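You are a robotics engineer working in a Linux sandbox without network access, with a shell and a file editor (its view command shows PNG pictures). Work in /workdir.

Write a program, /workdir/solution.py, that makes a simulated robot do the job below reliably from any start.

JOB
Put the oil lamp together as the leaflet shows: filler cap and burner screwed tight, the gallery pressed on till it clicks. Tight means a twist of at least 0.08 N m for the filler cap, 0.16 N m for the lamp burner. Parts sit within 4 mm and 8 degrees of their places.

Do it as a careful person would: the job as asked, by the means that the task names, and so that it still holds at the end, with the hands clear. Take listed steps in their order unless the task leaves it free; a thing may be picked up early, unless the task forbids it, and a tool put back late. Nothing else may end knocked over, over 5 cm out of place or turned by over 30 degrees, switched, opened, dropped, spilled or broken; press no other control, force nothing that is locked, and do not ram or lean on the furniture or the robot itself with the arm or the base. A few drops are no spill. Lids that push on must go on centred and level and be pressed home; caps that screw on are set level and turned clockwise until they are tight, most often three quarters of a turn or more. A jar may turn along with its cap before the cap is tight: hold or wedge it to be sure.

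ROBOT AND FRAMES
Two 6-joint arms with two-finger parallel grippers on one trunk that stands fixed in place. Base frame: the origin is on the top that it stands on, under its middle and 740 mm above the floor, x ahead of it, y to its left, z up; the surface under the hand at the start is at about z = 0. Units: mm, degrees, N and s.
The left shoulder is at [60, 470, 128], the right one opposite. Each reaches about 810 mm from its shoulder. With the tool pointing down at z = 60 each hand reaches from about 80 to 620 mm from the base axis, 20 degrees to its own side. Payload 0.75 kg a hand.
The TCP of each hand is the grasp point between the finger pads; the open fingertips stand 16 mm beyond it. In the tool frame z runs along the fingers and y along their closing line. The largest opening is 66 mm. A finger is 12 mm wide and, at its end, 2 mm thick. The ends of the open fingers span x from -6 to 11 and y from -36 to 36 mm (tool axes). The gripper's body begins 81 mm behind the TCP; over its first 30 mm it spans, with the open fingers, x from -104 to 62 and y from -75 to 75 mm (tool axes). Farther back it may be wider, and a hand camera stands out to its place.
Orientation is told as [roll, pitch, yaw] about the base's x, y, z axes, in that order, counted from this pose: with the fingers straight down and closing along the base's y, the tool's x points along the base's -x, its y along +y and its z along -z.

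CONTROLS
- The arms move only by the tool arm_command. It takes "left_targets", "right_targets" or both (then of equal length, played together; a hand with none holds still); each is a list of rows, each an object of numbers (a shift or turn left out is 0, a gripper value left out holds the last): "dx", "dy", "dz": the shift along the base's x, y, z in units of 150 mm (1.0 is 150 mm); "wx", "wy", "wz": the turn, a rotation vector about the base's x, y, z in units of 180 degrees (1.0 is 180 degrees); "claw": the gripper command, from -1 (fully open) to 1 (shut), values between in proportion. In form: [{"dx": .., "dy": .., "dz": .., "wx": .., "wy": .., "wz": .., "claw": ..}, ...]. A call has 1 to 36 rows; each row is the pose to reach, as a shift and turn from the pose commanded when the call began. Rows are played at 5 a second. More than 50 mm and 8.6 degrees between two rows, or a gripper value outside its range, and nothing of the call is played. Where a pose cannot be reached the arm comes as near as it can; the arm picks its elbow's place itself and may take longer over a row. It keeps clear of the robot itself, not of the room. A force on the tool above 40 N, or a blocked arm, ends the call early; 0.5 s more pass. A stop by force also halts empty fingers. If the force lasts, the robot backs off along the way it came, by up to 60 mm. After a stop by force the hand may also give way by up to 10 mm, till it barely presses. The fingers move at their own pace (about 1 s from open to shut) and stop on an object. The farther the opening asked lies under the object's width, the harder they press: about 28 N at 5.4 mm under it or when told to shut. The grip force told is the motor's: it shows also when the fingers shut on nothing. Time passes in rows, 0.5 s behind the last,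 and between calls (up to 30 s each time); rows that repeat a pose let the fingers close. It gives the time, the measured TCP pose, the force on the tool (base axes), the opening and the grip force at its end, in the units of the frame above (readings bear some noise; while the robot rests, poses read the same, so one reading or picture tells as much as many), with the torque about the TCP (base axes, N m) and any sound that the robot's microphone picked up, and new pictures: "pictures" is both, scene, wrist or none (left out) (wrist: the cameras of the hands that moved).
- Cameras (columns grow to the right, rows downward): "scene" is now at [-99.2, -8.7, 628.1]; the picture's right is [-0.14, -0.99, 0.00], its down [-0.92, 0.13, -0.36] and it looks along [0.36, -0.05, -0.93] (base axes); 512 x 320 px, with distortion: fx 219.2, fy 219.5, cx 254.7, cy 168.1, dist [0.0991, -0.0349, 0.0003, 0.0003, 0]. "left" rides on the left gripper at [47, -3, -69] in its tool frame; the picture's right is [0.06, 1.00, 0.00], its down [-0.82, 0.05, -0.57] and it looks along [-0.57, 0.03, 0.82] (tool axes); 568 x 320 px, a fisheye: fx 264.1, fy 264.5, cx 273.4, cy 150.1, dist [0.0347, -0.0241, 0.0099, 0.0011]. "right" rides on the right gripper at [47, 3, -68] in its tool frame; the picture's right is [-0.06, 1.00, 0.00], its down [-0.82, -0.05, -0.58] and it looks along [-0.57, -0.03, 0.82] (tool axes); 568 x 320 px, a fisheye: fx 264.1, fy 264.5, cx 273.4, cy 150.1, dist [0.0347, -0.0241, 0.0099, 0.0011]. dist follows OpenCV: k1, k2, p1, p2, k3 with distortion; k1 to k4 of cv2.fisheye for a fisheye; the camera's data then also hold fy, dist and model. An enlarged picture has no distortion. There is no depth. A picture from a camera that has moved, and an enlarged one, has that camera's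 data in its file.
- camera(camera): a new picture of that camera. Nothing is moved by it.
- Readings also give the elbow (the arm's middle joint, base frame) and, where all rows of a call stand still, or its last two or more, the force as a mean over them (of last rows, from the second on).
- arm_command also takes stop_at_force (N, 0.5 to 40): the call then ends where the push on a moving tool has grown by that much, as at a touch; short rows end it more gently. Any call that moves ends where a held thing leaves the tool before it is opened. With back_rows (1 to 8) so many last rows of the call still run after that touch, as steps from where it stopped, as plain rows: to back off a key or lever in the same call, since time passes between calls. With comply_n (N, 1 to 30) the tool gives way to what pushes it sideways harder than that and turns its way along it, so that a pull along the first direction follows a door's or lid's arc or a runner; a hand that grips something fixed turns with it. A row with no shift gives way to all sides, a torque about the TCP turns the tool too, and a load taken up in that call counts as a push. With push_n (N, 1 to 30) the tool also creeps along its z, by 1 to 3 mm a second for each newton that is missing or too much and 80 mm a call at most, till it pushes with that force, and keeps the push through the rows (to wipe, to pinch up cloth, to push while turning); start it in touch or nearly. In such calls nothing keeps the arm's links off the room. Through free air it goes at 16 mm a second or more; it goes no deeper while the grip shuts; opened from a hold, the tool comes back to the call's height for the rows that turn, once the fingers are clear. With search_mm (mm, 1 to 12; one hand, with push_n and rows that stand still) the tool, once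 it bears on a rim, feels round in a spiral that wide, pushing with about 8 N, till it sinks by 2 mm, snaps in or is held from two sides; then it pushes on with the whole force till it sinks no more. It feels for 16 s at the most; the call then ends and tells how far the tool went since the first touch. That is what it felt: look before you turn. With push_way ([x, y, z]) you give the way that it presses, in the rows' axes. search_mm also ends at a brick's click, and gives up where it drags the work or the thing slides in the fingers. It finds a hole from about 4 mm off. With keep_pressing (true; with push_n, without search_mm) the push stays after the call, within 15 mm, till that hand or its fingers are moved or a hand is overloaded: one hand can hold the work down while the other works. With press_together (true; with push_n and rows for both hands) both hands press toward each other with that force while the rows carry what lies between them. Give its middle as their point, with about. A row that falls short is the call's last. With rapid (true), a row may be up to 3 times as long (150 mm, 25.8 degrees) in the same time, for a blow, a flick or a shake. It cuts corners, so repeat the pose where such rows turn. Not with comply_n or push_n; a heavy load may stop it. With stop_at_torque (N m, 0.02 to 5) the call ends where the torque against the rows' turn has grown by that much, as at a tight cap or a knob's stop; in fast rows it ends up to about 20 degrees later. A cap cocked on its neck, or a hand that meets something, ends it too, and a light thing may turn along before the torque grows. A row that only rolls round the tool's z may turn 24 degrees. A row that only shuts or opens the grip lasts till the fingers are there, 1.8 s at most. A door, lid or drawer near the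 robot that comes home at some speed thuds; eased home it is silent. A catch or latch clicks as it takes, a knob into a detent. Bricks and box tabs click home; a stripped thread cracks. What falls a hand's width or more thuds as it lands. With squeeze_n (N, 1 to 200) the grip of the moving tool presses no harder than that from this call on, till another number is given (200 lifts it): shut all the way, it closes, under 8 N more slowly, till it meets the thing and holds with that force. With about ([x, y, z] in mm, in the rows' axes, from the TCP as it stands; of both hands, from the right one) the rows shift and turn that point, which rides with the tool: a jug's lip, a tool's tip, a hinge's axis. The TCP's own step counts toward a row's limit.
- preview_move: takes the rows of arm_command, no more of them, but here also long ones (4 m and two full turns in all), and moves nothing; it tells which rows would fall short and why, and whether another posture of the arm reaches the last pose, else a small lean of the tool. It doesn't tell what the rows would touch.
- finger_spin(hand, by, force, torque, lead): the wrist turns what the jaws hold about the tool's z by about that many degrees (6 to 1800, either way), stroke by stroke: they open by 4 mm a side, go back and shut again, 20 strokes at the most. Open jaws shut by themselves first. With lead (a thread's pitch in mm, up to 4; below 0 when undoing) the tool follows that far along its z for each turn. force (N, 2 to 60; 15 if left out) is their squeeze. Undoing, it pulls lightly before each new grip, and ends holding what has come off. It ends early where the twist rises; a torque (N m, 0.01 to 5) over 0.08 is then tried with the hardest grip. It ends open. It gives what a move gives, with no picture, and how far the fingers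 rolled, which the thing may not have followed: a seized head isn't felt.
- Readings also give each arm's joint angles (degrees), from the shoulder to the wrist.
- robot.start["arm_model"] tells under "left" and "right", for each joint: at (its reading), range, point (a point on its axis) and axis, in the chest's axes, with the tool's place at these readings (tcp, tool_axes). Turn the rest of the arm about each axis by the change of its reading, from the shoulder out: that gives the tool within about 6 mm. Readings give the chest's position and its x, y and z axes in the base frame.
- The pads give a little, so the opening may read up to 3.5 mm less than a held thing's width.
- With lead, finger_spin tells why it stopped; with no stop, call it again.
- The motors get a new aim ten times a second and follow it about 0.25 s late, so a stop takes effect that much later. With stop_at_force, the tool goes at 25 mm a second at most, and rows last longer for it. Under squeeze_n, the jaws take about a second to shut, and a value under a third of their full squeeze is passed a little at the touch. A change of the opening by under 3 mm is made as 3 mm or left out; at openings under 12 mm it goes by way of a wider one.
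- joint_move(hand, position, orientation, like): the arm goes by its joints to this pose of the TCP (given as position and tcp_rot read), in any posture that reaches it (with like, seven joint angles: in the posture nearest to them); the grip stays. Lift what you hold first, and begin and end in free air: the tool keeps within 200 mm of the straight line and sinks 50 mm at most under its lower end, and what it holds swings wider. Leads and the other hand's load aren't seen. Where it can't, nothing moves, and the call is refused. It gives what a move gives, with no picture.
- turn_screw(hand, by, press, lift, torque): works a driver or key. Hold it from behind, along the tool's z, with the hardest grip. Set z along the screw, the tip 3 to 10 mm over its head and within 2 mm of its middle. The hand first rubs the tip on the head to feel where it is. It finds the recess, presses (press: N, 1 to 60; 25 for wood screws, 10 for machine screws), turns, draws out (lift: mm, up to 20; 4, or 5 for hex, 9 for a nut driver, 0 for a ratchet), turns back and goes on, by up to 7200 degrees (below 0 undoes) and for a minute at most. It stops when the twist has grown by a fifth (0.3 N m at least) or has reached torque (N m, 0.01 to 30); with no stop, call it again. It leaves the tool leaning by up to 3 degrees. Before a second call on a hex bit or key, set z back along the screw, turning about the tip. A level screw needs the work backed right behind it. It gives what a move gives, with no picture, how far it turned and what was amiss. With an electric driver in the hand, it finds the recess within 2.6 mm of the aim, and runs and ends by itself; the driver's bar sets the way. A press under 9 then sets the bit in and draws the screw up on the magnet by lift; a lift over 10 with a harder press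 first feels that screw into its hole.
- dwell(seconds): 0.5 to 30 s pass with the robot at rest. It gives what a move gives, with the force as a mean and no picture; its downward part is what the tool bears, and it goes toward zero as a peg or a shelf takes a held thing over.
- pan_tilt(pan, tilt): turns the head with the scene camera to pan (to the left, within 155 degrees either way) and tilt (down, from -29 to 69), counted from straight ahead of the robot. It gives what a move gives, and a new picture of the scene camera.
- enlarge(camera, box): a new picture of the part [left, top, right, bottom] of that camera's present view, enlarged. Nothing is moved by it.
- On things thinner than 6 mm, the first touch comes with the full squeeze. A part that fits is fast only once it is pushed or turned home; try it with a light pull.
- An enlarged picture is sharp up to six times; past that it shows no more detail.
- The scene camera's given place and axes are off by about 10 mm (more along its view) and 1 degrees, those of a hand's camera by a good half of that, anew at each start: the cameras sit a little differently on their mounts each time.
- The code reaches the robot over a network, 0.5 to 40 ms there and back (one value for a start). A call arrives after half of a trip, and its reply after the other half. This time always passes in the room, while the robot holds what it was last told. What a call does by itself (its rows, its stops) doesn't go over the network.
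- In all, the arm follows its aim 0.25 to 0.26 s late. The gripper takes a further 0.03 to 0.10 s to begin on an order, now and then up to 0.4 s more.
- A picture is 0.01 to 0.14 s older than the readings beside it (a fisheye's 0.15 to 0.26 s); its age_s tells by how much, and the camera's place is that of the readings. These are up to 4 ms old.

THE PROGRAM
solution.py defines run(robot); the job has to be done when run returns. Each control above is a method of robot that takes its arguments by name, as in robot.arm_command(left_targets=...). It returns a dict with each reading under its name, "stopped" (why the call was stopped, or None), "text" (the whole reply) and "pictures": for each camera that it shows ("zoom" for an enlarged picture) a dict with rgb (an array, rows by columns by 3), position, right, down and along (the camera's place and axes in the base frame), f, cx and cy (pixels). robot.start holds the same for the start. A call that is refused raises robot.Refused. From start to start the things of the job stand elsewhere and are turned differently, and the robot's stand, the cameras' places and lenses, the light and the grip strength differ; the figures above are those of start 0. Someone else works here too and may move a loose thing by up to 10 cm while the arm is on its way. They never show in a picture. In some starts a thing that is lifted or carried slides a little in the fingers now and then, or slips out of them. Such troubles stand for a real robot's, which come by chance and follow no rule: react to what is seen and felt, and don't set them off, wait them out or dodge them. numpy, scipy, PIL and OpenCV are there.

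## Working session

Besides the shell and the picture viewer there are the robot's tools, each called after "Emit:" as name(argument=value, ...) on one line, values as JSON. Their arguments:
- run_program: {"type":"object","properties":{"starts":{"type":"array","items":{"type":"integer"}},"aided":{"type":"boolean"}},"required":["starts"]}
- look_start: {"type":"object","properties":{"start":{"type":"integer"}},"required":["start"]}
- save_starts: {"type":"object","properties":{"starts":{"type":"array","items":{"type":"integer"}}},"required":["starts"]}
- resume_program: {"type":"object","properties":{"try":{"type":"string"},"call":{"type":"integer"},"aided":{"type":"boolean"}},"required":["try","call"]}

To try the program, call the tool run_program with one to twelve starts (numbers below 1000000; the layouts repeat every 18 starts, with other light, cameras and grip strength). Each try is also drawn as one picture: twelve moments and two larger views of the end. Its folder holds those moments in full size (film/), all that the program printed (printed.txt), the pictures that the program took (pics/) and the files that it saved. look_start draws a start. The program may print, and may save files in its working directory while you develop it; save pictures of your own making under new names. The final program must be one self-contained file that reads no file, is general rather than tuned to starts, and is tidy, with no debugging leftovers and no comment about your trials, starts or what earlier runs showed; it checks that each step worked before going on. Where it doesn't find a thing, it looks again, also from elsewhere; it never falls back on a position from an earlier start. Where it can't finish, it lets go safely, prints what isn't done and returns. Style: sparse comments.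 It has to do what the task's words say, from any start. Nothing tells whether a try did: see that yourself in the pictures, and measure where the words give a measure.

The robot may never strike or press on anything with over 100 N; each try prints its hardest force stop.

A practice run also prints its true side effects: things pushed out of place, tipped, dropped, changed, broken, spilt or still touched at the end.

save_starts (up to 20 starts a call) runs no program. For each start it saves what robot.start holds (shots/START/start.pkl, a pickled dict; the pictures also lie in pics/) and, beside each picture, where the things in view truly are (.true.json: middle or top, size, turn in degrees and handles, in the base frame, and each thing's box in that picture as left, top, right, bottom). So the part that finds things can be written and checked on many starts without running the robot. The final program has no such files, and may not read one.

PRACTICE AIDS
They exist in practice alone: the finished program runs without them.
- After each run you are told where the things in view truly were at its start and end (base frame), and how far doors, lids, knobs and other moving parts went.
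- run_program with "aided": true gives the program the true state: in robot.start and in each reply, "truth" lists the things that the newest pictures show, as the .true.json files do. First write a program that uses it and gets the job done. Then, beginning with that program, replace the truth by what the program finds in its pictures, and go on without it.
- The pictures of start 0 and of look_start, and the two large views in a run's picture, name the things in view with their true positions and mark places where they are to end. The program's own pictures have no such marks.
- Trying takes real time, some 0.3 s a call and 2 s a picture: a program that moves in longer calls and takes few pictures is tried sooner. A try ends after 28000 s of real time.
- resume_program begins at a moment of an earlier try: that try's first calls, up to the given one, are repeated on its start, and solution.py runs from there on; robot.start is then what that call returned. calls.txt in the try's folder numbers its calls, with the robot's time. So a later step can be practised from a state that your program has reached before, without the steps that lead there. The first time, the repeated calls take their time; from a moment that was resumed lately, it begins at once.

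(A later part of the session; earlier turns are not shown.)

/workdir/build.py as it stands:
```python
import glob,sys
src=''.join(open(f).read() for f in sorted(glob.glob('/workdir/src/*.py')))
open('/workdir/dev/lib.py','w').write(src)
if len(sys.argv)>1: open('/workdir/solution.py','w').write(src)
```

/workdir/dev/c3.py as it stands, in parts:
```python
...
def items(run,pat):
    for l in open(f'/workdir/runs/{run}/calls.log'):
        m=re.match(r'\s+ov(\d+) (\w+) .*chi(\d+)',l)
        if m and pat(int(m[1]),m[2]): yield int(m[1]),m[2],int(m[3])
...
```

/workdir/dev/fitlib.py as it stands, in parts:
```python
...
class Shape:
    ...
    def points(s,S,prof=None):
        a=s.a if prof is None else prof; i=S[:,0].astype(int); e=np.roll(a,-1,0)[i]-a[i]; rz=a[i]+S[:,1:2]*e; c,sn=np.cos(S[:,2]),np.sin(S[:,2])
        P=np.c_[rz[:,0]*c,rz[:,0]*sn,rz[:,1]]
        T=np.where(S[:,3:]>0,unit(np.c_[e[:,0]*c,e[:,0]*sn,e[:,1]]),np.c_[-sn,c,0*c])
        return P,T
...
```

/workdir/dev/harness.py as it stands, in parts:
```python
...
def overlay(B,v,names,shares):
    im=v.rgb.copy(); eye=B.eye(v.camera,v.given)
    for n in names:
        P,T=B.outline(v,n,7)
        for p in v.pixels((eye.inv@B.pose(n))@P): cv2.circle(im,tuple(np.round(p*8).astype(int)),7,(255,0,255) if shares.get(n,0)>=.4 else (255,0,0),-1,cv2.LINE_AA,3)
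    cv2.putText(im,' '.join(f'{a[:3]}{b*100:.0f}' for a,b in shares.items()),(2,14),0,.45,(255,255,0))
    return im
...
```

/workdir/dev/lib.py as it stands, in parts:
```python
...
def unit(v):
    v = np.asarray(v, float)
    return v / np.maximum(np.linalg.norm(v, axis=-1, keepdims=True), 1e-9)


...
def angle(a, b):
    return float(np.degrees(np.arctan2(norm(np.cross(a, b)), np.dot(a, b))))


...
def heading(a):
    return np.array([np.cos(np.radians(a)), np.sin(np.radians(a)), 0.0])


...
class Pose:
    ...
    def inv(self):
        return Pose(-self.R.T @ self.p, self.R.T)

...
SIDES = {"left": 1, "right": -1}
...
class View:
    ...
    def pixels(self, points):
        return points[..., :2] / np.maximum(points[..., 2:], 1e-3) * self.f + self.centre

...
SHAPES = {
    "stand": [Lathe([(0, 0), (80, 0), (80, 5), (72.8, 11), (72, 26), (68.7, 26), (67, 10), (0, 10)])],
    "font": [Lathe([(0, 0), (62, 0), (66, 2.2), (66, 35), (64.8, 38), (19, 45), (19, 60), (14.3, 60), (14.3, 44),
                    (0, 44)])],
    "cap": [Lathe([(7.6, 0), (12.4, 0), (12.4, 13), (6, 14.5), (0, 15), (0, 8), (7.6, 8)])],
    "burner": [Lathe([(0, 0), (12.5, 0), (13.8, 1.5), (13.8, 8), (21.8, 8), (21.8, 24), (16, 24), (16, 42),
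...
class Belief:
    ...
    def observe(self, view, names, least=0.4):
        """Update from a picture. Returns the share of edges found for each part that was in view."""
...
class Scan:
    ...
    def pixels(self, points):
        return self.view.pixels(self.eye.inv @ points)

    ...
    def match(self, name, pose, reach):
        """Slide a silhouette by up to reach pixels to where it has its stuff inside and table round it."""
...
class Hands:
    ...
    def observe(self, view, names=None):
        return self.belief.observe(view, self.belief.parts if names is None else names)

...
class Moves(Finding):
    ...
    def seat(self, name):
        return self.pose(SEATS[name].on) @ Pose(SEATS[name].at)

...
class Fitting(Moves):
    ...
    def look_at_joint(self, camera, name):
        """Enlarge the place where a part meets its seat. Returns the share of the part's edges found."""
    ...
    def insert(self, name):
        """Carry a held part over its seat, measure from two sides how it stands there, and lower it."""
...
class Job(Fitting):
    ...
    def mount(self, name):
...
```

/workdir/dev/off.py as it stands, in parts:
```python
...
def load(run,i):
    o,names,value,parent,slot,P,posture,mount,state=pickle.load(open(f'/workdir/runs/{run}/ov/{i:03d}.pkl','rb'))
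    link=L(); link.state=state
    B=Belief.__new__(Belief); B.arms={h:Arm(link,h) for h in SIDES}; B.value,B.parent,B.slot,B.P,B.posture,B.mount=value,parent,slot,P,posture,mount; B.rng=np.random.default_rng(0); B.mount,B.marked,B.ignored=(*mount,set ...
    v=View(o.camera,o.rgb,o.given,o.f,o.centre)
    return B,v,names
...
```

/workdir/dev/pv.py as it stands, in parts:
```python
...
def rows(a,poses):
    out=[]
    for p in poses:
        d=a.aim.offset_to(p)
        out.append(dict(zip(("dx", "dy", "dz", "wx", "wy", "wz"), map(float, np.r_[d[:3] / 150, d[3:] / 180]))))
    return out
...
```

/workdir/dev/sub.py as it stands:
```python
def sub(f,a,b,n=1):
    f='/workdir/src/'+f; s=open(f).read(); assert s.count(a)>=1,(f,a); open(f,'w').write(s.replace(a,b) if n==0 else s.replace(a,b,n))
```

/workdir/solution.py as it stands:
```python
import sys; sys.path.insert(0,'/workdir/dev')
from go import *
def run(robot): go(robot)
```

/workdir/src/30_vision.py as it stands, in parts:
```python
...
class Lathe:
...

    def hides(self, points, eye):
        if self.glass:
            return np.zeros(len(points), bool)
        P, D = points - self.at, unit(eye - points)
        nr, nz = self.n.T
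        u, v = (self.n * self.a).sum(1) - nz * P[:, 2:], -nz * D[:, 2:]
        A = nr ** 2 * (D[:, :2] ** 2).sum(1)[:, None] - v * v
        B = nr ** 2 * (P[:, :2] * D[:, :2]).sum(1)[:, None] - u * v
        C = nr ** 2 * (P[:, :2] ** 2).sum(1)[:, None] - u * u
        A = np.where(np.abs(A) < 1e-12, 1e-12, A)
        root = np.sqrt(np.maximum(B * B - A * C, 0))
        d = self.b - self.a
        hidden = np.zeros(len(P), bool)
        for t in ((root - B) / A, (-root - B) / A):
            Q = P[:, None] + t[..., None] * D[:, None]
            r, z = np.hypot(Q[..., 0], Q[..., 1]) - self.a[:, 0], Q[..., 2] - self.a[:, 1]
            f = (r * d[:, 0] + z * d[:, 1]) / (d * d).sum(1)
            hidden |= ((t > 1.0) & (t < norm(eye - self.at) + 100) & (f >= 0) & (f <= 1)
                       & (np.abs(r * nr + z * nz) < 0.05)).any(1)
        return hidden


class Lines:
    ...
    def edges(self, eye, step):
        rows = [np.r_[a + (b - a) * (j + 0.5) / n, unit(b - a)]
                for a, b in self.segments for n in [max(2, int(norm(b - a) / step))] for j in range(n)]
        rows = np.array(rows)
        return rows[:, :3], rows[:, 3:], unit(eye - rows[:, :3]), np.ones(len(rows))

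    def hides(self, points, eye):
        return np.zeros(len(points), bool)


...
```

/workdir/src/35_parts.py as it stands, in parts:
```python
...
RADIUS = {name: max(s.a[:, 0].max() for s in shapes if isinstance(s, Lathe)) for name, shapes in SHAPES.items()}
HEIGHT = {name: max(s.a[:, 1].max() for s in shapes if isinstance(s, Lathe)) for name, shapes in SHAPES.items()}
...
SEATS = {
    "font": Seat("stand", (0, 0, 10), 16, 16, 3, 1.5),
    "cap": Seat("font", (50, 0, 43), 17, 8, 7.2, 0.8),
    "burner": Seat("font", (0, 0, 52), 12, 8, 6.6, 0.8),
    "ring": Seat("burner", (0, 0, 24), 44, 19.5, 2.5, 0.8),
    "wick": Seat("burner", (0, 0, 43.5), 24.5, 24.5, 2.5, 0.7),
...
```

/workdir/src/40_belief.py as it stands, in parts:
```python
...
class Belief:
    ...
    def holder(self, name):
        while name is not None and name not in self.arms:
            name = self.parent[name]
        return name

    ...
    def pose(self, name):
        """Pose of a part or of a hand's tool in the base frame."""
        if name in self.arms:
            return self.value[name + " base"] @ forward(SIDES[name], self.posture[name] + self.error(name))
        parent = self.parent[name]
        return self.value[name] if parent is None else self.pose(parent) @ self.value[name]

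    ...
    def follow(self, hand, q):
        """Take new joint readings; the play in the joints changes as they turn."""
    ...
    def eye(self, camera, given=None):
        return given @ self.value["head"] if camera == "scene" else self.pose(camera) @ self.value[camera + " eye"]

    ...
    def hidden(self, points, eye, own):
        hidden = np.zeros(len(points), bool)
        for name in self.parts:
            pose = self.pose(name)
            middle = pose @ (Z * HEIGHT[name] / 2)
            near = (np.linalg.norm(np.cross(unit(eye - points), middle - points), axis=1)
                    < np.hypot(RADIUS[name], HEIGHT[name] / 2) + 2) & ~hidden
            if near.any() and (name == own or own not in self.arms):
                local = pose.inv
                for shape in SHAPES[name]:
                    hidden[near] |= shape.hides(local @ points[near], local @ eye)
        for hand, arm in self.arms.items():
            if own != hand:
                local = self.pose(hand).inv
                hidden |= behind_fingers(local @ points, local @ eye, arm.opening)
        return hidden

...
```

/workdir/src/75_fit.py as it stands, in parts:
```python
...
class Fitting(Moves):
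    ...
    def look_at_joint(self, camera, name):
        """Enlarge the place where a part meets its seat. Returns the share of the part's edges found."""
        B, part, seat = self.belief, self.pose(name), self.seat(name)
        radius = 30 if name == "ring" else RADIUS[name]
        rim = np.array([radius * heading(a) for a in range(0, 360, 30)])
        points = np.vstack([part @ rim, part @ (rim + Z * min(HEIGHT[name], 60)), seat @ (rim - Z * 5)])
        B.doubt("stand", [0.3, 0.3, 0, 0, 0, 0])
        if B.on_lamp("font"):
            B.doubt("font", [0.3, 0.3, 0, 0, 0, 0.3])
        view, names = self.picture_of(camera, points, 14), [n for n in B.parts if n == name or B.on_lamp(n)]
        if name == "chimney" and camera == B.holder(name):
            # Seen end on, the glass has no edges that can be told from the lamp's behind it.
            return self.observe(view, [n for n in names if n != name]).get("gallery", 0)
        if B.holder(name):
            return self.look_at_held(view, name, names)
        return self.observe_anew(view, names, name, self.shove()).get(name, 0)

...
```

View /workdir/pics/a.png

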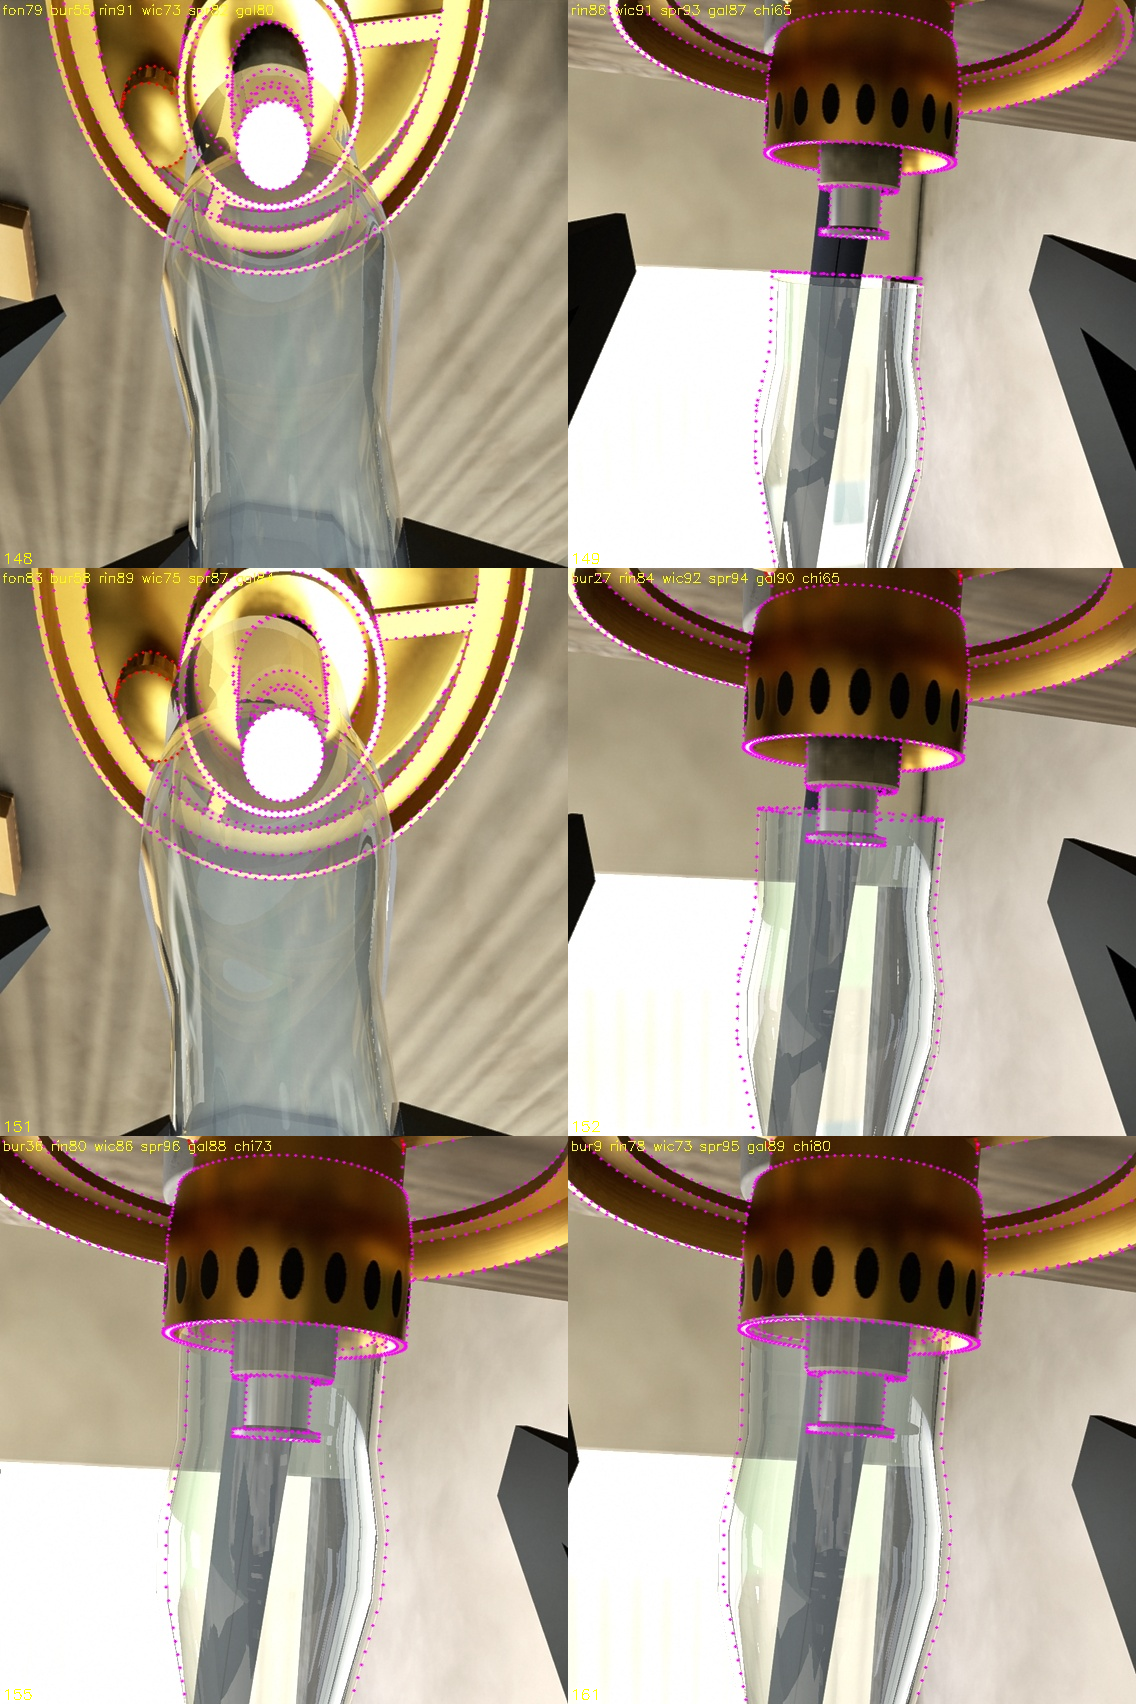

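```bash
cd /workdir && cat dev/off.py; cat dev/t19.py; cat > dev/t21.py <<'E'
import sys,re,glob,pickle
sys.path.insert(0,'/workdir/dev')
from lib import *
np.set_printoptions(precision=1,suppress=True,linewidth=200)
# foot's y in the tool frame before each creep, and the height reached after it
for d in sorted(glob.glob('/workdir/runs/049_*')+glob.glob('/workdir/runs/050_*')):
    ov=0; seq=[]
    for l in open(d+'/calls.log'):
        m=re.match(r'\s+ov(\d+) (\w+)',l)
        if m: ov=int(m[1])
        m=re.match(r'# joint chimney (\w+) \[(.*?)\]',l)
        if m: seq.append((ov,m[1],[float(x) for x in m[2].split()]))
    out=[]
    for k,(ov,cam,g) in enumerate(seq):
        f=f'{d}/ov/{ov+1:03d}.pkl'
        v,names,val,par,*_=pickle.load(open(f,'rb'))
        if par.get('chimney') not in ('left','right') or 'chimney' not in val: 
            if g[1]<5: out.append('IN')
            continue
        if cam==par['chimney']: continue
        y=val['chimney'].p[1]
        out.append(f'{y:+.1f}' if g[1]>20 else ('x' if g[1]>5 else 'IN'))
    print(d[-3:],' '.join(out)[:150])
E
python3 dev/t21.py
```

```text
import sys; sys.path.insert(0,'/workdir/dev')
from harness import *
class L: pass
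def load(run,i):
    o,names,value,parent,slot,P,posture,mount,state=pickle.load(open(f'/workdir/runs/{run}/ov/{i:03d}.pkl','rb'))
    link=L(); link.state=state
    B=Belief.__new__(Belief); B.arms={h:Arm(link,h) for h in SIDES}; B.value,B.parent,B.slot,B.P,B.posture,B.mount=value,parent,slot,P,posture,mount; B.rng=np.random.default_rng(0); B.mount,B.marked,B.ignored=(*mount,set())[:3] if isinstance(mount,tuple) else (mount,{'font'},set())
    v=View(o.camera,o.rgb,o.given,o.f,o.centre)
    return B,v,names
def tri(rays):
    A=sum(np.eye(3)-np.outer(d,d) for o,d in rays); b=sum((np.eye(3)-np.outer(d,d))@o for o,d in rays); p=np.linalg.solve(A,b)
    return p,[round(norm(np.cross(p-o,d)),2) for o,d in rays]
def ck(path,Base):
    c=make(Base); s=c.__new__(c); d,n,T=pickle.load(open('/workdir/runs/'+path,'rb')); s.__dict__.update(d); return s
import sys,re,glob,collections,numpy as np
exec(re.search(r'SEATS = \{.*?\n\}',open('/workdir/src/35_parts.py').read(),re.S)[0].replace('Seat(','('))
D=collections.defaultdict(list)
for d in sorted(sum([glob.glob(f'/workdir/runs/{p}_*') for p in sys.argv[1:]],[])):
    cnt=collections.Counter(); last={}; one=0
    for l in open(d+'/calls.log'):
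        if re.match(r"\d+ arm_command \{'\w+': 1\}",l): one+=1
        elif re.match(r"\d+ arm_command",l): one=0
        m=re.match(r'# joint (\w+) \w+ \[(.*?)\]',l)
        if m:
            g=np.array(m[2].split(),float)
            if one>=3 and g[1]<SEATS[m[1]][3]+8 and not last.get(m[1]): cnt[m[1]]+=1; last[m[1]]=g[1]<=SEATS[m[1]][4]
            one=0
    for n in cnt: D[n].append(cnt[n])
for n in SEATS: print(n,sorted(D[n]))
144 -3.9 -3.1 x -2.8 x -2.9 x -4.5 x -6.4 -0.0 IN
145 -2.6 -2.6 IN
146 
147 -1.8 +0.7 x +2.3 x +2.5 IN
148 
149 -4.0 -2.2 IN
150 +3.3 +1.6 IN
151 -2.7 -1.7 IN
152 +1.7 +0.9 x +0.9 x +0.9 IN
153 -1.5 -2.0 IN
154 -4.0 -1.6 IN
155 -2.0 -0.3 x -1.9 x -1.9 x -2.2 x -4.4 -1.7 x -1.1 IN
164 +4.3 +1.2 x +2.8 x +3.2 x +7.9 +8.6 +0.1 x IN -3.6 -2.2 x -8.4 -6.5 -3.6 x -4.6 x -21.0 -20.6 -20.7 -21.2 -22.2 -23.0 -23.8 -24.5 -25.5 +0.6 -0.4 IN
166 +2.1 +1.7 IN
174 -1.5 -2.5 x -2.6 x -3.4 x -2.4 x -2.2 -2.6 x -2.2 x -2.0 x -2.0 x -3.7 -2.3 IN
175 -8.0 -4.2 x -2.1 IN
176 -2.6 -2.5 IN
177 -0.5 -1.2 IN
178 +2.9 x IN -3.6 -2.5 IN
179 +0.1 +1.0 IN
180 -2.0 -0.6 x +0.1 IN
182 +5.6 +6.9 x +11.5 +10.5 +10.5 +10.7 +10.7 +10.0 +8.4 +8.5 x -2.8 IN
184 +2.6 +3.6 IN
186 +1.1 +0.3 IN
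```

```bash
cd /workdir && cat > dev/t22.py <<'E'
import sys,re,glob,pickle
sys.path.insert(0,'/workdir/dev')
from off import *
def joints(d):
    ov=0; seq=[]
    for l in open(d+'/calls.log'):
        m=re.match(r'\s+ov(\d+) (\w+)',l)
        if m: ov=int(m[1])
        m=re.match(r'# joint chimney (\w+) \[(.*?)\]',l)
        if m: seq.append((ov,m[1],[float(x) for x in m[2].split()]))
    return seq
if __name__=='__main__':
    ims=[]
    for r in sys.argv[1:]:
        d=glob.glob(f'/workdir/runs/0[45]*_start{r}')[-1]
        ov=joints(d)[1][0]
        B,v,names=load(d.split('/')[-1],ov); ims.append(cv2.resize(v.rgb,(500,500),interpolation=cv2.INTER_AREA)[...,::-1])
    cv2.imwrite('/workdir/pics/a.png',np.vstack([np.hstack(ims[i:i+3]) for i in range(0,len(ims),3)]))
E
python3 dev/t22.py 144 155 174 175 182 178
```

```text
(no output)
```

View /workdir/pics/a.png

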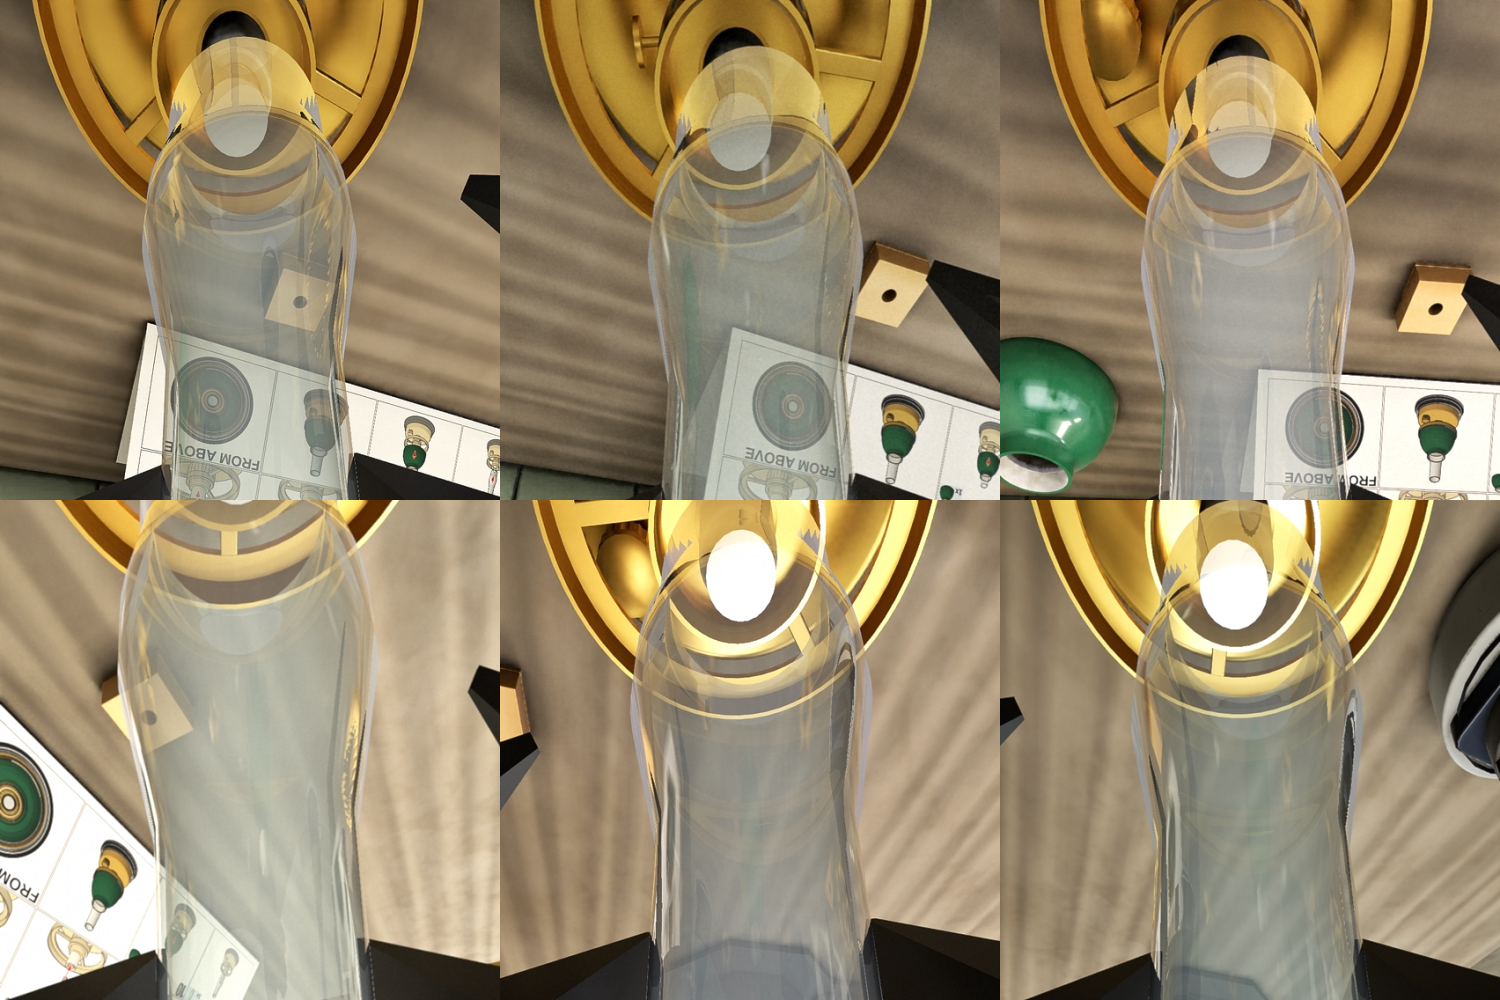

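```bash
cd /workdir && cat > /tmp/e3.py <<'E'
import sys; sys.path.insert(0,'/workdir/dev')
from sub import sub
sub('30_vision.py','''    def hides(self, points, eye):
        if self.glass:
            return np.zeros(len(points), bool)
        P, D''','''    def hides(self, points, eye):
        P, D''')
sub('30_vision.py','''        return rows[:, :3], rows[:, 3:], unit(eye - rows[:, :3]), np.ones(len(rows))

    def hides(self, points, eye):
        return np.zeros(len(points), bool)
''','''        return rows[:, :3], rows[:, 3:], unit(eye - rows[:, :3]), np.ones(len(rows))
''')
sub('40_belief.py','''                for shape in SHAPES[name]:
                    hidden[near] |= shape.hides(local @ points[near], local @ eye)
''','''                for shape in SHAPES[name]:
                    if not shape.glass or (name == own and self.holder(name)):
                        hidden[near] |= shape.hides(local @ points[near], local @ eye)
''')
E
python3 /tmp/e3.py; grep -n "hides\|glass" src/*; python3 build.py
cat > dev/t23.py <<'E'
import sys,re,glob,pickle
sys.path.insert(0,'/workdir/dev')
from t22 import *
class Rep(Fitting):
    def __init__(s): pass
    def picture_of(s,camera,points,border=12): return s.view
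def replay(r,pics=None,upto=99):
    d=glob.glob(f'/workdir/runs/0[45]*_start{r}')[-1]; run=d.split('/')[-1]; seq=joints(d)
    J=Rep(); out=[]; last=None
    for k,(ov,cam,g) in enumerate(seq[:upto]):
        B,v,names=load(run,ov)
        if B.parent['chimney'] not in SIDES or (last and ov-last>3): break
        last=ov
        if k==0: J.belief=B; J.arms=B.arms; J.link=B.arms['left'].link
        else: J.link.state=B.arms['left'].link.state
        J.view=v; sh=J.look_at_joint(cam,'chimney'); B=J.belief
        loc=J.seat('chimney').inv@J.pose('chimney'); tool=J.pose(B.parent['chimney'])
        m=J.pose('chimney').p-J.seat('chimney').p; y=unit(tool.R[:,1]*[1,1,0]); x=np.cross(y,Z)
        out.append(f"{'o' if cam==B.parent['chimney'] else 's'}{sh*100:.0f}:{m@x:+.1f},{m@y:+.1f},{m[2]:.0f}|{B.value['chimney'].p[1]:+.1f}")
        if pics is not None: pics.append(overlay(B,v,['chimney','gallery'],{'chimney':sh,'gallery':1})[...,::-1])
    print(r,' '.join(out),flush=True)
if __name__=='__main__':
    for r in sys.argv[2:]: replay(r,upto=int(sys.argv[1]))
E
export OMP_NUM_THREADS=1; python3 dev/t23.py 11 144 155 164 174 175 178 180 182 147 152
```

```text
src/30_vision.py:8:    def __init__(self, profile, at=(0, 0, 0), glass=False):
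src/30_vision.py:14:        self.at, self.glass = np.array(at, float), glass
src/30_vision.py:23:            if r > 0 and not (self.glass and n[0] < 0 and z < self.a[:, 1].max()):
src/30_vision.py:28:                keep = (one != two) | (self.crease[i] & (one | self.glass))
src/30_vision.py:41:    def hides(self, points, eye):
src/35_parts.py:24:                       (15, 150), (15, 93), (22.5, 55), (22.5, 39.5), (19, 22)], glass=True)],
src/40_belief.py:136:                    if not shape.glass or (name == own and self.holder(name)):
src/40_belief.py:137:                        hidden[near] |= shape.hides(local @ points[near], local @ eye)
src/45_scan.py:35:    seen = ~np.any([shape.hides(P + 0.2 * out, eye) for shape in SHAPES[name]], 0)
src/65_find.py:14:# The search's score for a part that is really there; glass and bright steel show few edges.
src/65_find.py:104:        """Pictures to search, from ever farther afield; glass shows best at a slant."""
src/75_fit.py:53:            # Seen end on, the glass has no edges that can be told from the lamp's behind it.
144 o81:+0.8,+0.3,57|+0.0 o82:+0.7,+2.5,48|+0.0 s80:+1.9,-1.1,48|-3.6 o70:-1.6,+1.0,27|-3.6 s79:-1.4,+0.2,27|-4.1 o73:+1.2,-0.1,14|-4.2 s89:+0.4,-0.6,14|-4.4 o75:+2.6,+2.8,31|-4.5 s73:+2.1,+2.9,32|-4.2 o70:+3.1,+1.4,15|-4.3 s92:+2.1,+0.7,14|-4.6
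155 o83:-0.6,-1.0,56|+0.0 o80:+1.5,+1.2,45|+0.0 s72:-0.3,-2.6,46|-3.4 o76:-1.6,+2.1,36|-3.5 s78:-1.5,+0.5,36|-4.7 o71:+2.5,-3.4,15|-4.7 s85:-0.8,-4.7,14|-5.6 o73:-2.6,-6.2,23|-5.7 s81:-2.8,-6.1,24|-5.5 o71:+0.3,-3.1,15|-5.5 s86:-0.6,-2.9,14|-5.0
164 o82:-2.6,-0.6,57|+0.0 o80:+1.5,+1.4,48|+0.0 s65:+2.3,+5.8,46|+4.4 o84:-0.5,+0.4,27|+4.4 s56:-1.4,+2.3,24|+6.3 o85:+1.1,+4.8,10|+6.3 s70:+1.4,+6.9,11|+8.1 o82:+3.7,+1.6,27|+8.1 s72:+2.9,+13.1,32|+19.5 o79:+4.0,+14.2,17|+19.4 s80:+3.8,+14.5,15|+19.9
174 o85:+0.7,-0.0,58|+0.0 o80:+0.2,+1.0,46|+0.0 s83:-0.9,-2.2,46|-2.7 o78:-1.4,-1.6,27|-2.7 s86:-1.4,-2.1,27|-3.1 o80:+1.1,-0.8,14|-3.1 s92:+1.2,-0.8,14|-2.9 o81:-2.9,+0.8,28|-2.9 s86:-3.0,+0.6,29|-3.2 o78:+1.6,+0.2,14|-3.2 s92:-0.4,-0.7,14|-4.0
175 o95:-0.2,-0.1,57|+0.0 o97:+2.9,+0.8,51|+0.0 s66:+4.1,+0.9,51|-0.1 o79:+3.1,+6.9,27|-0.3 s86:+0.7,+6.1,26|-1.2 o74:+1.3,+3.2,14|-1.1 s84:+1.0,+2.2,14|-2.3 o94:-0.1,-0.6,36|-2.2 s92:-1.2,-1.4,36|-3.1 o67:+1.2,-1.9,0|-3.1 s98:+0.3,-0.8,-0|-2.3
178 o79:-1.2,-2.3,58|+0.0 o76:+2.2,+2.1,48|+0.0 s79:+5.3,+5.3,47|+3.0 o79:+0.8,+0.7,28|+3.1 s51:+4.3,-0.6,29|+1.9 o67:+4.3,-1.6,13|+1.8 s58:-0.5,-0.5,14|+2.9
180 o73:+1.5,+1.9,56|+0.0 o74:+0.0,+1.0,48|+0.0 s75:+0.9,-1.6,47|-2.1 o69:-1.1,+1.6,27|-2.2 s78:-1.3,+1.9,28|-1.5 o68:+1.4,+1.1,14|-1.6 s90:+1.0,+2.0,14|-0.4 o69:+0.6,-0.3,28|-0.4 s81:+0.1,+0.1,28|-0.1 o73:+1.0,-0.9,-0|-0.2 s100:-0.4,-0.3,-0|+0.6
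182 o82:+0.0,-2.9,57|-0.0 o76:+0.4,+1.4,49|-0.0 s73:-0.1,+6.4,46|+4.4 o78:+2.4,-0.3,24|+4.4 s67:+1.4,-0.0,23|+4.7 o79:+2.6,-2.3,10|+4.7 s79:+1.9,-0.9,11|+5.9 o85:+1.3,+0.8,33|+6.0 s74:+1.9,+1.4,36|+6.3 o76:-0.1,-4.2,23|+6.3 s73:-0.5,-2.8,24|+7.7
147 o99:+0.5,+2.7,57|+0.0 o99:+1.6,-1.8,47|+0.0 s77:+0.2,-3.6,47|-1.7 o86:+0.1,+0.8,28|-1.7 s76:+0.5,+1.4,28|-1.0 o80:+1.7,-2.1,14|-1.1 s79:+0.9,-3.3,13|-1.9 o84:+0.4,+1.1,28|-2.0 s73:+2.1,+1.8,29|-1.1 o75:+2.5,-1.2,14|-1.2 s82:+0.1,-1.1,14|-1.1
152 o78:+1.1,+1.2,55|+0.0 o79:-2.1,+0.8,49|+0.0 s79:-3.6,+2.3,46|+1.6 o76:-2.0,-0.6,27|+1.6 s85:-1.4,-1.8,30|+0.5 o72:+2.8,-0.4,14|+0.4 s92:-0.6,+0.6,14|+1.6 o79:+0.2,+0.1,29|+1.6 s83:+0.7,-0.7,30|+0.8 o69:+2.8,-0.2,15|+0.8 s87:+0.9,-0.1,14|+0.8
```

```bash
cd /workdir && cat > /tmp/e4.py <<'E'
import sys; sys.path.insert(0,'/workdir/dev')
from sub import sub
sub('75_fit.py','''        if name == "chimney" and camera == B.holder(name):
            # Seen end on, the glass has no edges that can be told from the lamp's behind it.
            return self.observe(view, [n for n in names if n != name]).get("gallery", 0)
''','')
E
python3 /tmp/e4.py; python3 build.py; export OMP_NUM_THREADS=1; python3 dev/t23.py 11 144 155 164 174 175 178 180 182 147 152; cat > dev/t24.py <<'E'
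from t23 import *
pics=[]
for a in sys.argv[1:]:
    r,ks=a.split(':'); ks=[int(k) for k in ks.split(',')]; p=[]; replay(r,p,max(ks)+1); pics+=[cv2.resize(p[k],(500,500),interpolation=cv2.INTER_AREA) for k in ks]
while len(pics)%3: pics.append(0*pics[0])
cv2.imwrite('/workdir/pics/a.png',np.vstack([np.hstack(pics[i:i+3]) for i in range(0,len(pics),3)]))
E
cd dev; python3 t24.py 144:1,2,5 164:1,2,5 >/dev/null
```

```text
144 o96:+0.4,+0.6,57|+0.3 o96:+0.3,+2.8,48|+0.3 s87:+2.3,-3.0,48|-5.5 o97:-3.1,+4.9,27|+0.3 s76:-2.4,+3.7,27|-0.6 o97:-1.9,+4.6,14|+0.5 s92:-1.0,+4.0,14|+0.1 o97:+0.1,+7.8,31|+0.4 s79:+0.7,+7.6,31|+0.3 o97:+0.3,+6.4,14|+0.6 s96:+0.8,+5.3,14|-0.0
155 o97:-2.6,+2.0,56|+3.0 o96:-0.7,+4.1,45|+2.9 s50:-0.3,+2.7,46|+1.9 o98:-2.2,+8.6,35|+2.9 s75:-1.5,+0.4,36|-5.0 o82:-0.9,+4.1,12|+2.7 s73:-1.2,+3.2,14|+2.2 o98:-3.4,+2.5,23|+2.8 s73:-3.1,+1.5,24|+2.0 o96:-1.4,+5.3,14|+2.7 s80:-1.1,+4.3,14|+2.2
164 o96:-3.1,-1.7,57|-1.1 o93:+1.0,+0.4,48|-1.0 s50:+4.0,+2.7,46|+1.4 o93:-1.3,-5.0,28|-1.0 s72:-0.2,+10.3,30|+14.2 o59:-2.6,+1.1,6|+2.8 s77:+1.1,+15.6,13|+17.0 o51:-8.9,-1.0,33|+5.4 s72:+2.9,-0.7,31|+6.0 o57:-5.4,-1.5,17|+3.9 s83:+1.7,+2.2,14|+7.9
174 o96:-0.2,+0.0,58|+0.0 o98:-0.7,+1.0,45|+0.0 s82:-0.7,-1.4,46|-1.8 o98:-1.1,+1.2,27|-0.1 s85:-1.3,-1.7,27|-2.5 o98:+1.4,+2.3,14|-0.1 s94:+0.8,-2.6,13|-4.6 o98:-2.8,+3.7,28|-0.1 s86:-3.0,+1.0,29|-2.5 o98:-0.4,+3.5,14|-0.0 s94:-0.5,+0.6,14|-2.4
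175 o94:-1.9,-0.9,58|-0.8 o94:+1.1,-0.0,52|-0.8 s66:+4.1,+0.8,51|-0.3 o86:+4.8,+5.3,24|-2.0 s87:+0.5,+5.5,27|-1.9 o86:+4.7,+2.5,13|-1.9 s85:+1.0,+1.9,14|-2.6 o90:+2.8,+1.3,31|-0.5 s92:-1.3,-1.8,36|-3.7 o93:+2.7,+0.1,-1|-1.2 s97:+0.3,-1.0,-1|-2.2
178 o92:-2.3,-3.2,57|-0.9 o93:+1.1,+1.3,48|-0.9 s79:+5.1,+4.7,47|+2.4 o94:-3.1,-3.3,28|-0.8 s62:+3.3,-1.2,14|+1.7 o83:-1.0,-3.5,-1|+0.6 s66:-3.0,-3.2,1|+0.8
180 o98:+1.6,+3.3,56|+1.4 o97:+0.1,+2.5,47|+1.5 s76:+2.1,-4.1,47|-4.7 o96:-1.9,+5.3,27|+1.5 s79:-1.7,+3.9,28|+0.4 o97:+0.5,+4.2,14|+1.4 s89:+0.9,+2.4,14|+0.0 o99:+0.0,+1.6,27|+1.4 s80:+0.1,+0.5,28|+0.3 o95:-0.8,+0.3,-1|+0.9 s100:-0.5,-0.0,-0|+0.9
182 o97:-0.9,-1.8,57|+1.1 o97:-0.4,+2.4,49|+1.0 s85:-1.1,+3.0,49|+1.2 o95:+2.2,-3.6,27|+1.0 s88:+1.2,-3.1,27|+1.6 o96:+1.6,-6.0,14|+0.7 s91:+1.5,-5.6,14|+1.2 o95:+1.3,-4.4,36|+0.7 s85:+1.2,-4.3,36|+0.7 o94:-1.7,-9.9,24|+0.6 s85:-1.6,-9.7,24|+1.0
147 o82:+0.4,+3.9,55|+1.2 o98:+0.4,+0.1,47|+1.9 s57:+1.3,-1.4,47|+0.9 o95:+0.4,+4.4,28|+1.8 s75:+1.3,+3.4,28|+1.2 o89:+1.1,+2.9,14|+3.8 s82:+2.5,+1.3,14|+2.8 o91:+0.8,+7.0,28|+3.9 s74:+2.1,+5.7,29|+3.0 o79:+4.5,+2.9,12|+2.8 s80:+1.3,+2.7,14|+2.8
152 o87:+0.2,-0.6,55|-1.8 o93:-2.9,-1.0,49|-1.7 s75:-2.8,+0.5,46|-0.1 o95:-0.9,-3.8,29|-1.6 s84:-1.1,-2.6,30|-0.4 o94:+0.1,-2.7,14|-1.8 s87:-0.4,-0.9,14|-0.0 o97:+0.7,-3.4,29|-1.9 s80:+1.1,-1.9,30|-0.5 o94:+1.4,-2.9,14|-2.0 s90:+1.5,-2.5,14|-1.8
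```

View /workdir/pics/a.png

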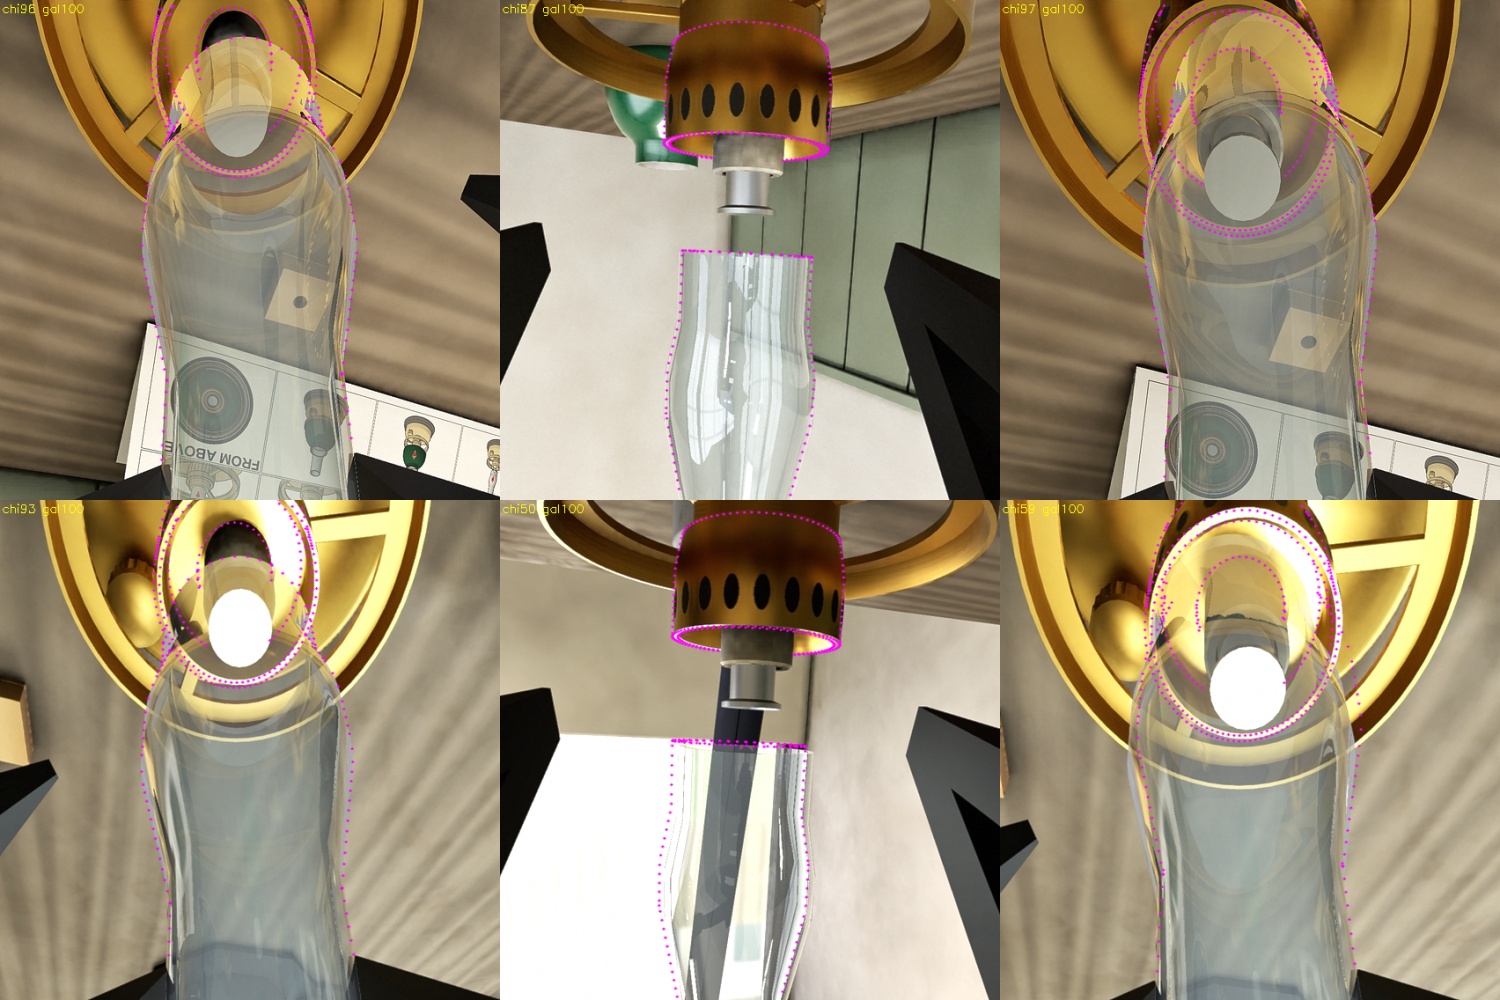

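```bash
cd /workdir && python3 dev/t19.py 050; cat > dev/t25.py <<'E'
from t22 import *
import collections
D=collections.defaultdict(list)
for d in sorted(glob.glob('/workdir/runs/050_*')):
    ov=0; seen=collections.Counter()
    for l in open(d+'/calls.log'):
        m=re.match(r'\s+ov(\d+) (\w+)',l)
        if m: ov=int(m[1])
        m=re.match(r'# joint (\w+) (\w+)',l)
        if m and seen[m[1],m[2]]<2:
            seen[m[1],m[2]]+=1
            if seen[m[1],m[2]]<2: continue
            name,cam=m[1],m[2]; B,v,_=load(d.split('/')[-1],ov)
            for h,a in B.arms.items(): B.follow(h,a.q)
            part=B.pose(name); seat=B.pose(SEATS[name].on)@Pose(SEATS[name].at); radius=30 if name=='ring' else RADIUS[name]
            rim=np.array([radius*heading(a) for a in range(0,360,30)])
            pts=np.vstack([part@rim,part@(rim+Z*min(HEIGHT[name],60)),seat@(rim-Z*5)])
            Q=B.eye(cam).inv@pts; Qz=B.eye(cam,v.given).inv@pts
            up=np.degrees(np.arctan2(-Q[:,1],Q[:,2]).max())
            # the zoom's own frame
            Qv=(B.pose(cam)@B.value[cam+' eye']@(B.arms[cam].pose@B.mount[cam]).inv@v.given).inv@pts
            D[name,B.parent[name]==cam].append(f'{up:.0f}/{v.f:.0f}')
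for k in D: print(k,' '.join(D[k]))
E
cd dev; python3 t25.py; grep -n "def observe" -A6 ../src/40_belief.py | head -8
```

```text
font [1, 1, 1, 1, 1, 1, 1, 1, 1, 1, 1, 1]
cap [1, 1, 1, 1, 1, 1, 1, 1, 1, 1, 1, 1]
burner [1, 1, 1, 1, 1, 1, 1, 1, 1, 1, 1, 9]
ring [1, 1, 1, 1, 1, 1, 1, 1, 1, 1, 1, 2]
wick [1, 1, 1, 1, 1, 1, 1, 1, 1, 1, 1, 2]
spreader [1, 1, 1, 1, 1, 1, 1, 1, 1, 1, 1, 1]
gallery [1, 1, 1, 1, 1, 1, 1, 1, 1, 1, 1, 3]
chimney [1, 1, 1, 1, 1, 1, 1, 2, 2, 3, 4, 9]
shade [1, 1, 1, 1, 1, 1, 1, 1, 1, 1, 1]
('font', True) 54/269 56/240 59/196 53/268 45/321 46/305 49/302 53/278 45/324 53/262 52/256 44/337
('font', False) 31/638 34/652 31/650 32/634 30/653 29/666 34/655 35/650 30/666 29/658 30/644 26/861
('cap', True) 21/865 18/810 17/849 19/784 18/891 19/798 23/735 22/821 20/774 19/810 21/803 18/894
('cap', False) 23/1436 25/1153 25/1136 27/1129 25/1206 26/1102 26/1136 25/1423 22/1454 24/1449 25/1151 26/1137
('burner', True) 25/550 25/518 23/550 26/517 23/578 25/515 29/481 26/535 23/588 30/480 26/564 23/606
('burner', False) 25/706 26/691 26/697 26/704 25/698 25/704 27/674 27/679 25/716 27/707 26/725 26/704
('ring', True) 31/566 36/480 39/438 34/500 31/564 27/577 28/587 33/541 25/614 29/553 34/502 27/619
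('ring', False) 28/1152 30/1071 27/1178 27/1227 28/1195 27/1201 28/1188 29/1136 28/1180 28/1194 28/1093 28/1199
('wick', True) 21/816 25/667 19/763 25/685 29/695 18/810 22/704 22/772 22/698 20/770 24/701 23/757
('wick', False) 32/1167 30/894 31/1183 30/1200 31/1172 31/1180 30/1181 32/1148 30/1188 32/1163 30/1214 31/1161
('spreader', True) 22/854 25/716 19/840 24/748 41/535 20/813 23/792 25/784 43/447 20/866 27/720 33/688
('spreader', False) 29/800 29/813 29/790 30/800 29/818 29/797 28/820 30/744 29/808 29/819 30/800 29/821
('gallery', True) 33/528 33/503 26/578 45/427 36/522 27/551 30/520 49/374 23/590 37/467 36/503 45/411
('gallery', False) 37/636 36/678 38/645 37/669 37/680 38/650 36/695 36/682 37/653 37/661 36/696 37/647
('chimney', True) 51/539 53/531 51/548 61/590 54/574 51/548 54/539 54/563 54/536 54/556 52/522 51/560
('chimney', False) 28/657 29/663 30/652 28/676 30/651 29/645 28/654 31/640 28/661 29/652 29/668 27/681
('shade', True) 92/180 88/194 91/183 90/186 90/181 92/182 91/181 92/179 92/180 89/192 89/188
('shade', False) 26/700 28/710 28/689 28/701 27/684 27/721 26/700 27/723 27/704 26/702 26/719
257:    def observe(self, view, names, least=0.4):
258-        """Update from a picture. Returns the share of edges found for each part that was in view."""
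259-        for hand, arm in self.arms.items():
260-            self.follow(hand, arm.joints_at(view.given @ self.mount[hand].inv) if hand == view.camera else arm.q)
261-        prior, names = dict(self.value), [name for name in names if name not in self.ignored]
262-        step, info, support = self.fit(view, names, prior, self.search(view, names))
263-        shares = {name: share for name, (share, _) in support.items()}
```

```bash
cd /workdir/dev && cat > t25.py <<'E'
from t22 import *
for d in sorted(glob.glob('/workdir/runs/050_*')):
    ov,cam,_=joints(d)[1]; name='chimney'
    B,v,_=load(d.split('/')[-1],ov)
    for h,a in B.arms.items(): B.follow(h,a.q)
    part=B.pose(name); rim=np.array([21.6*heading(a) for a in range(0,360,30)]); pts=part@rim
    Q=B.eye(cam).inv@pts; raw=B.arms[cam].pose@B.mount[cam]; rel=raw.inv@v.given
    print(d[-3:],f'f {v.f:.0f} c {v.centre} up {np.degrees(np.arctan2(-Q[:,1],Q[:,2]).max()):.0f} axis {angle(rel.axis,Z):.1f} top px {v.pixels(Q@rel.R)[:,1].min():.0f}')
E
python3 t25.py
```

```text
164 f 539 c [275.3 623.7] up 46 axis 0.1 top px 66
166 f 531 c [284.3 618. ] up 49 axis 0.1 top px 14
174 f 548 c [285.3 628. ] up 46 axis 0.1 top px 70
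175 f 590 c [265.8 654.2] up 54 axis 0.1 top px -154
176 f 574 c [321.  646.4] up 49 axis 0.1 top px -22
177 f 548 c [301.6 629.7] up 46 axis 0.1 top px 58
178 f 539 c [292.2 623.3] up 49 axis 0.0 top px 9
179 f 563 c [301.1 638.8] up 49 axis 0.1 top px -8
180 f 536 c [271.6 622. ] up 49 axis 0.1 top px 12
182 f 556 c [270.4 634.3] up 50 axis 0.1 top px -25
184 f 522 c [258.5 615.4] up 47 axis 0.1 top px 55
186 f 560 c [261.4 637.4] up 45 axis 0.0 top px 82
```

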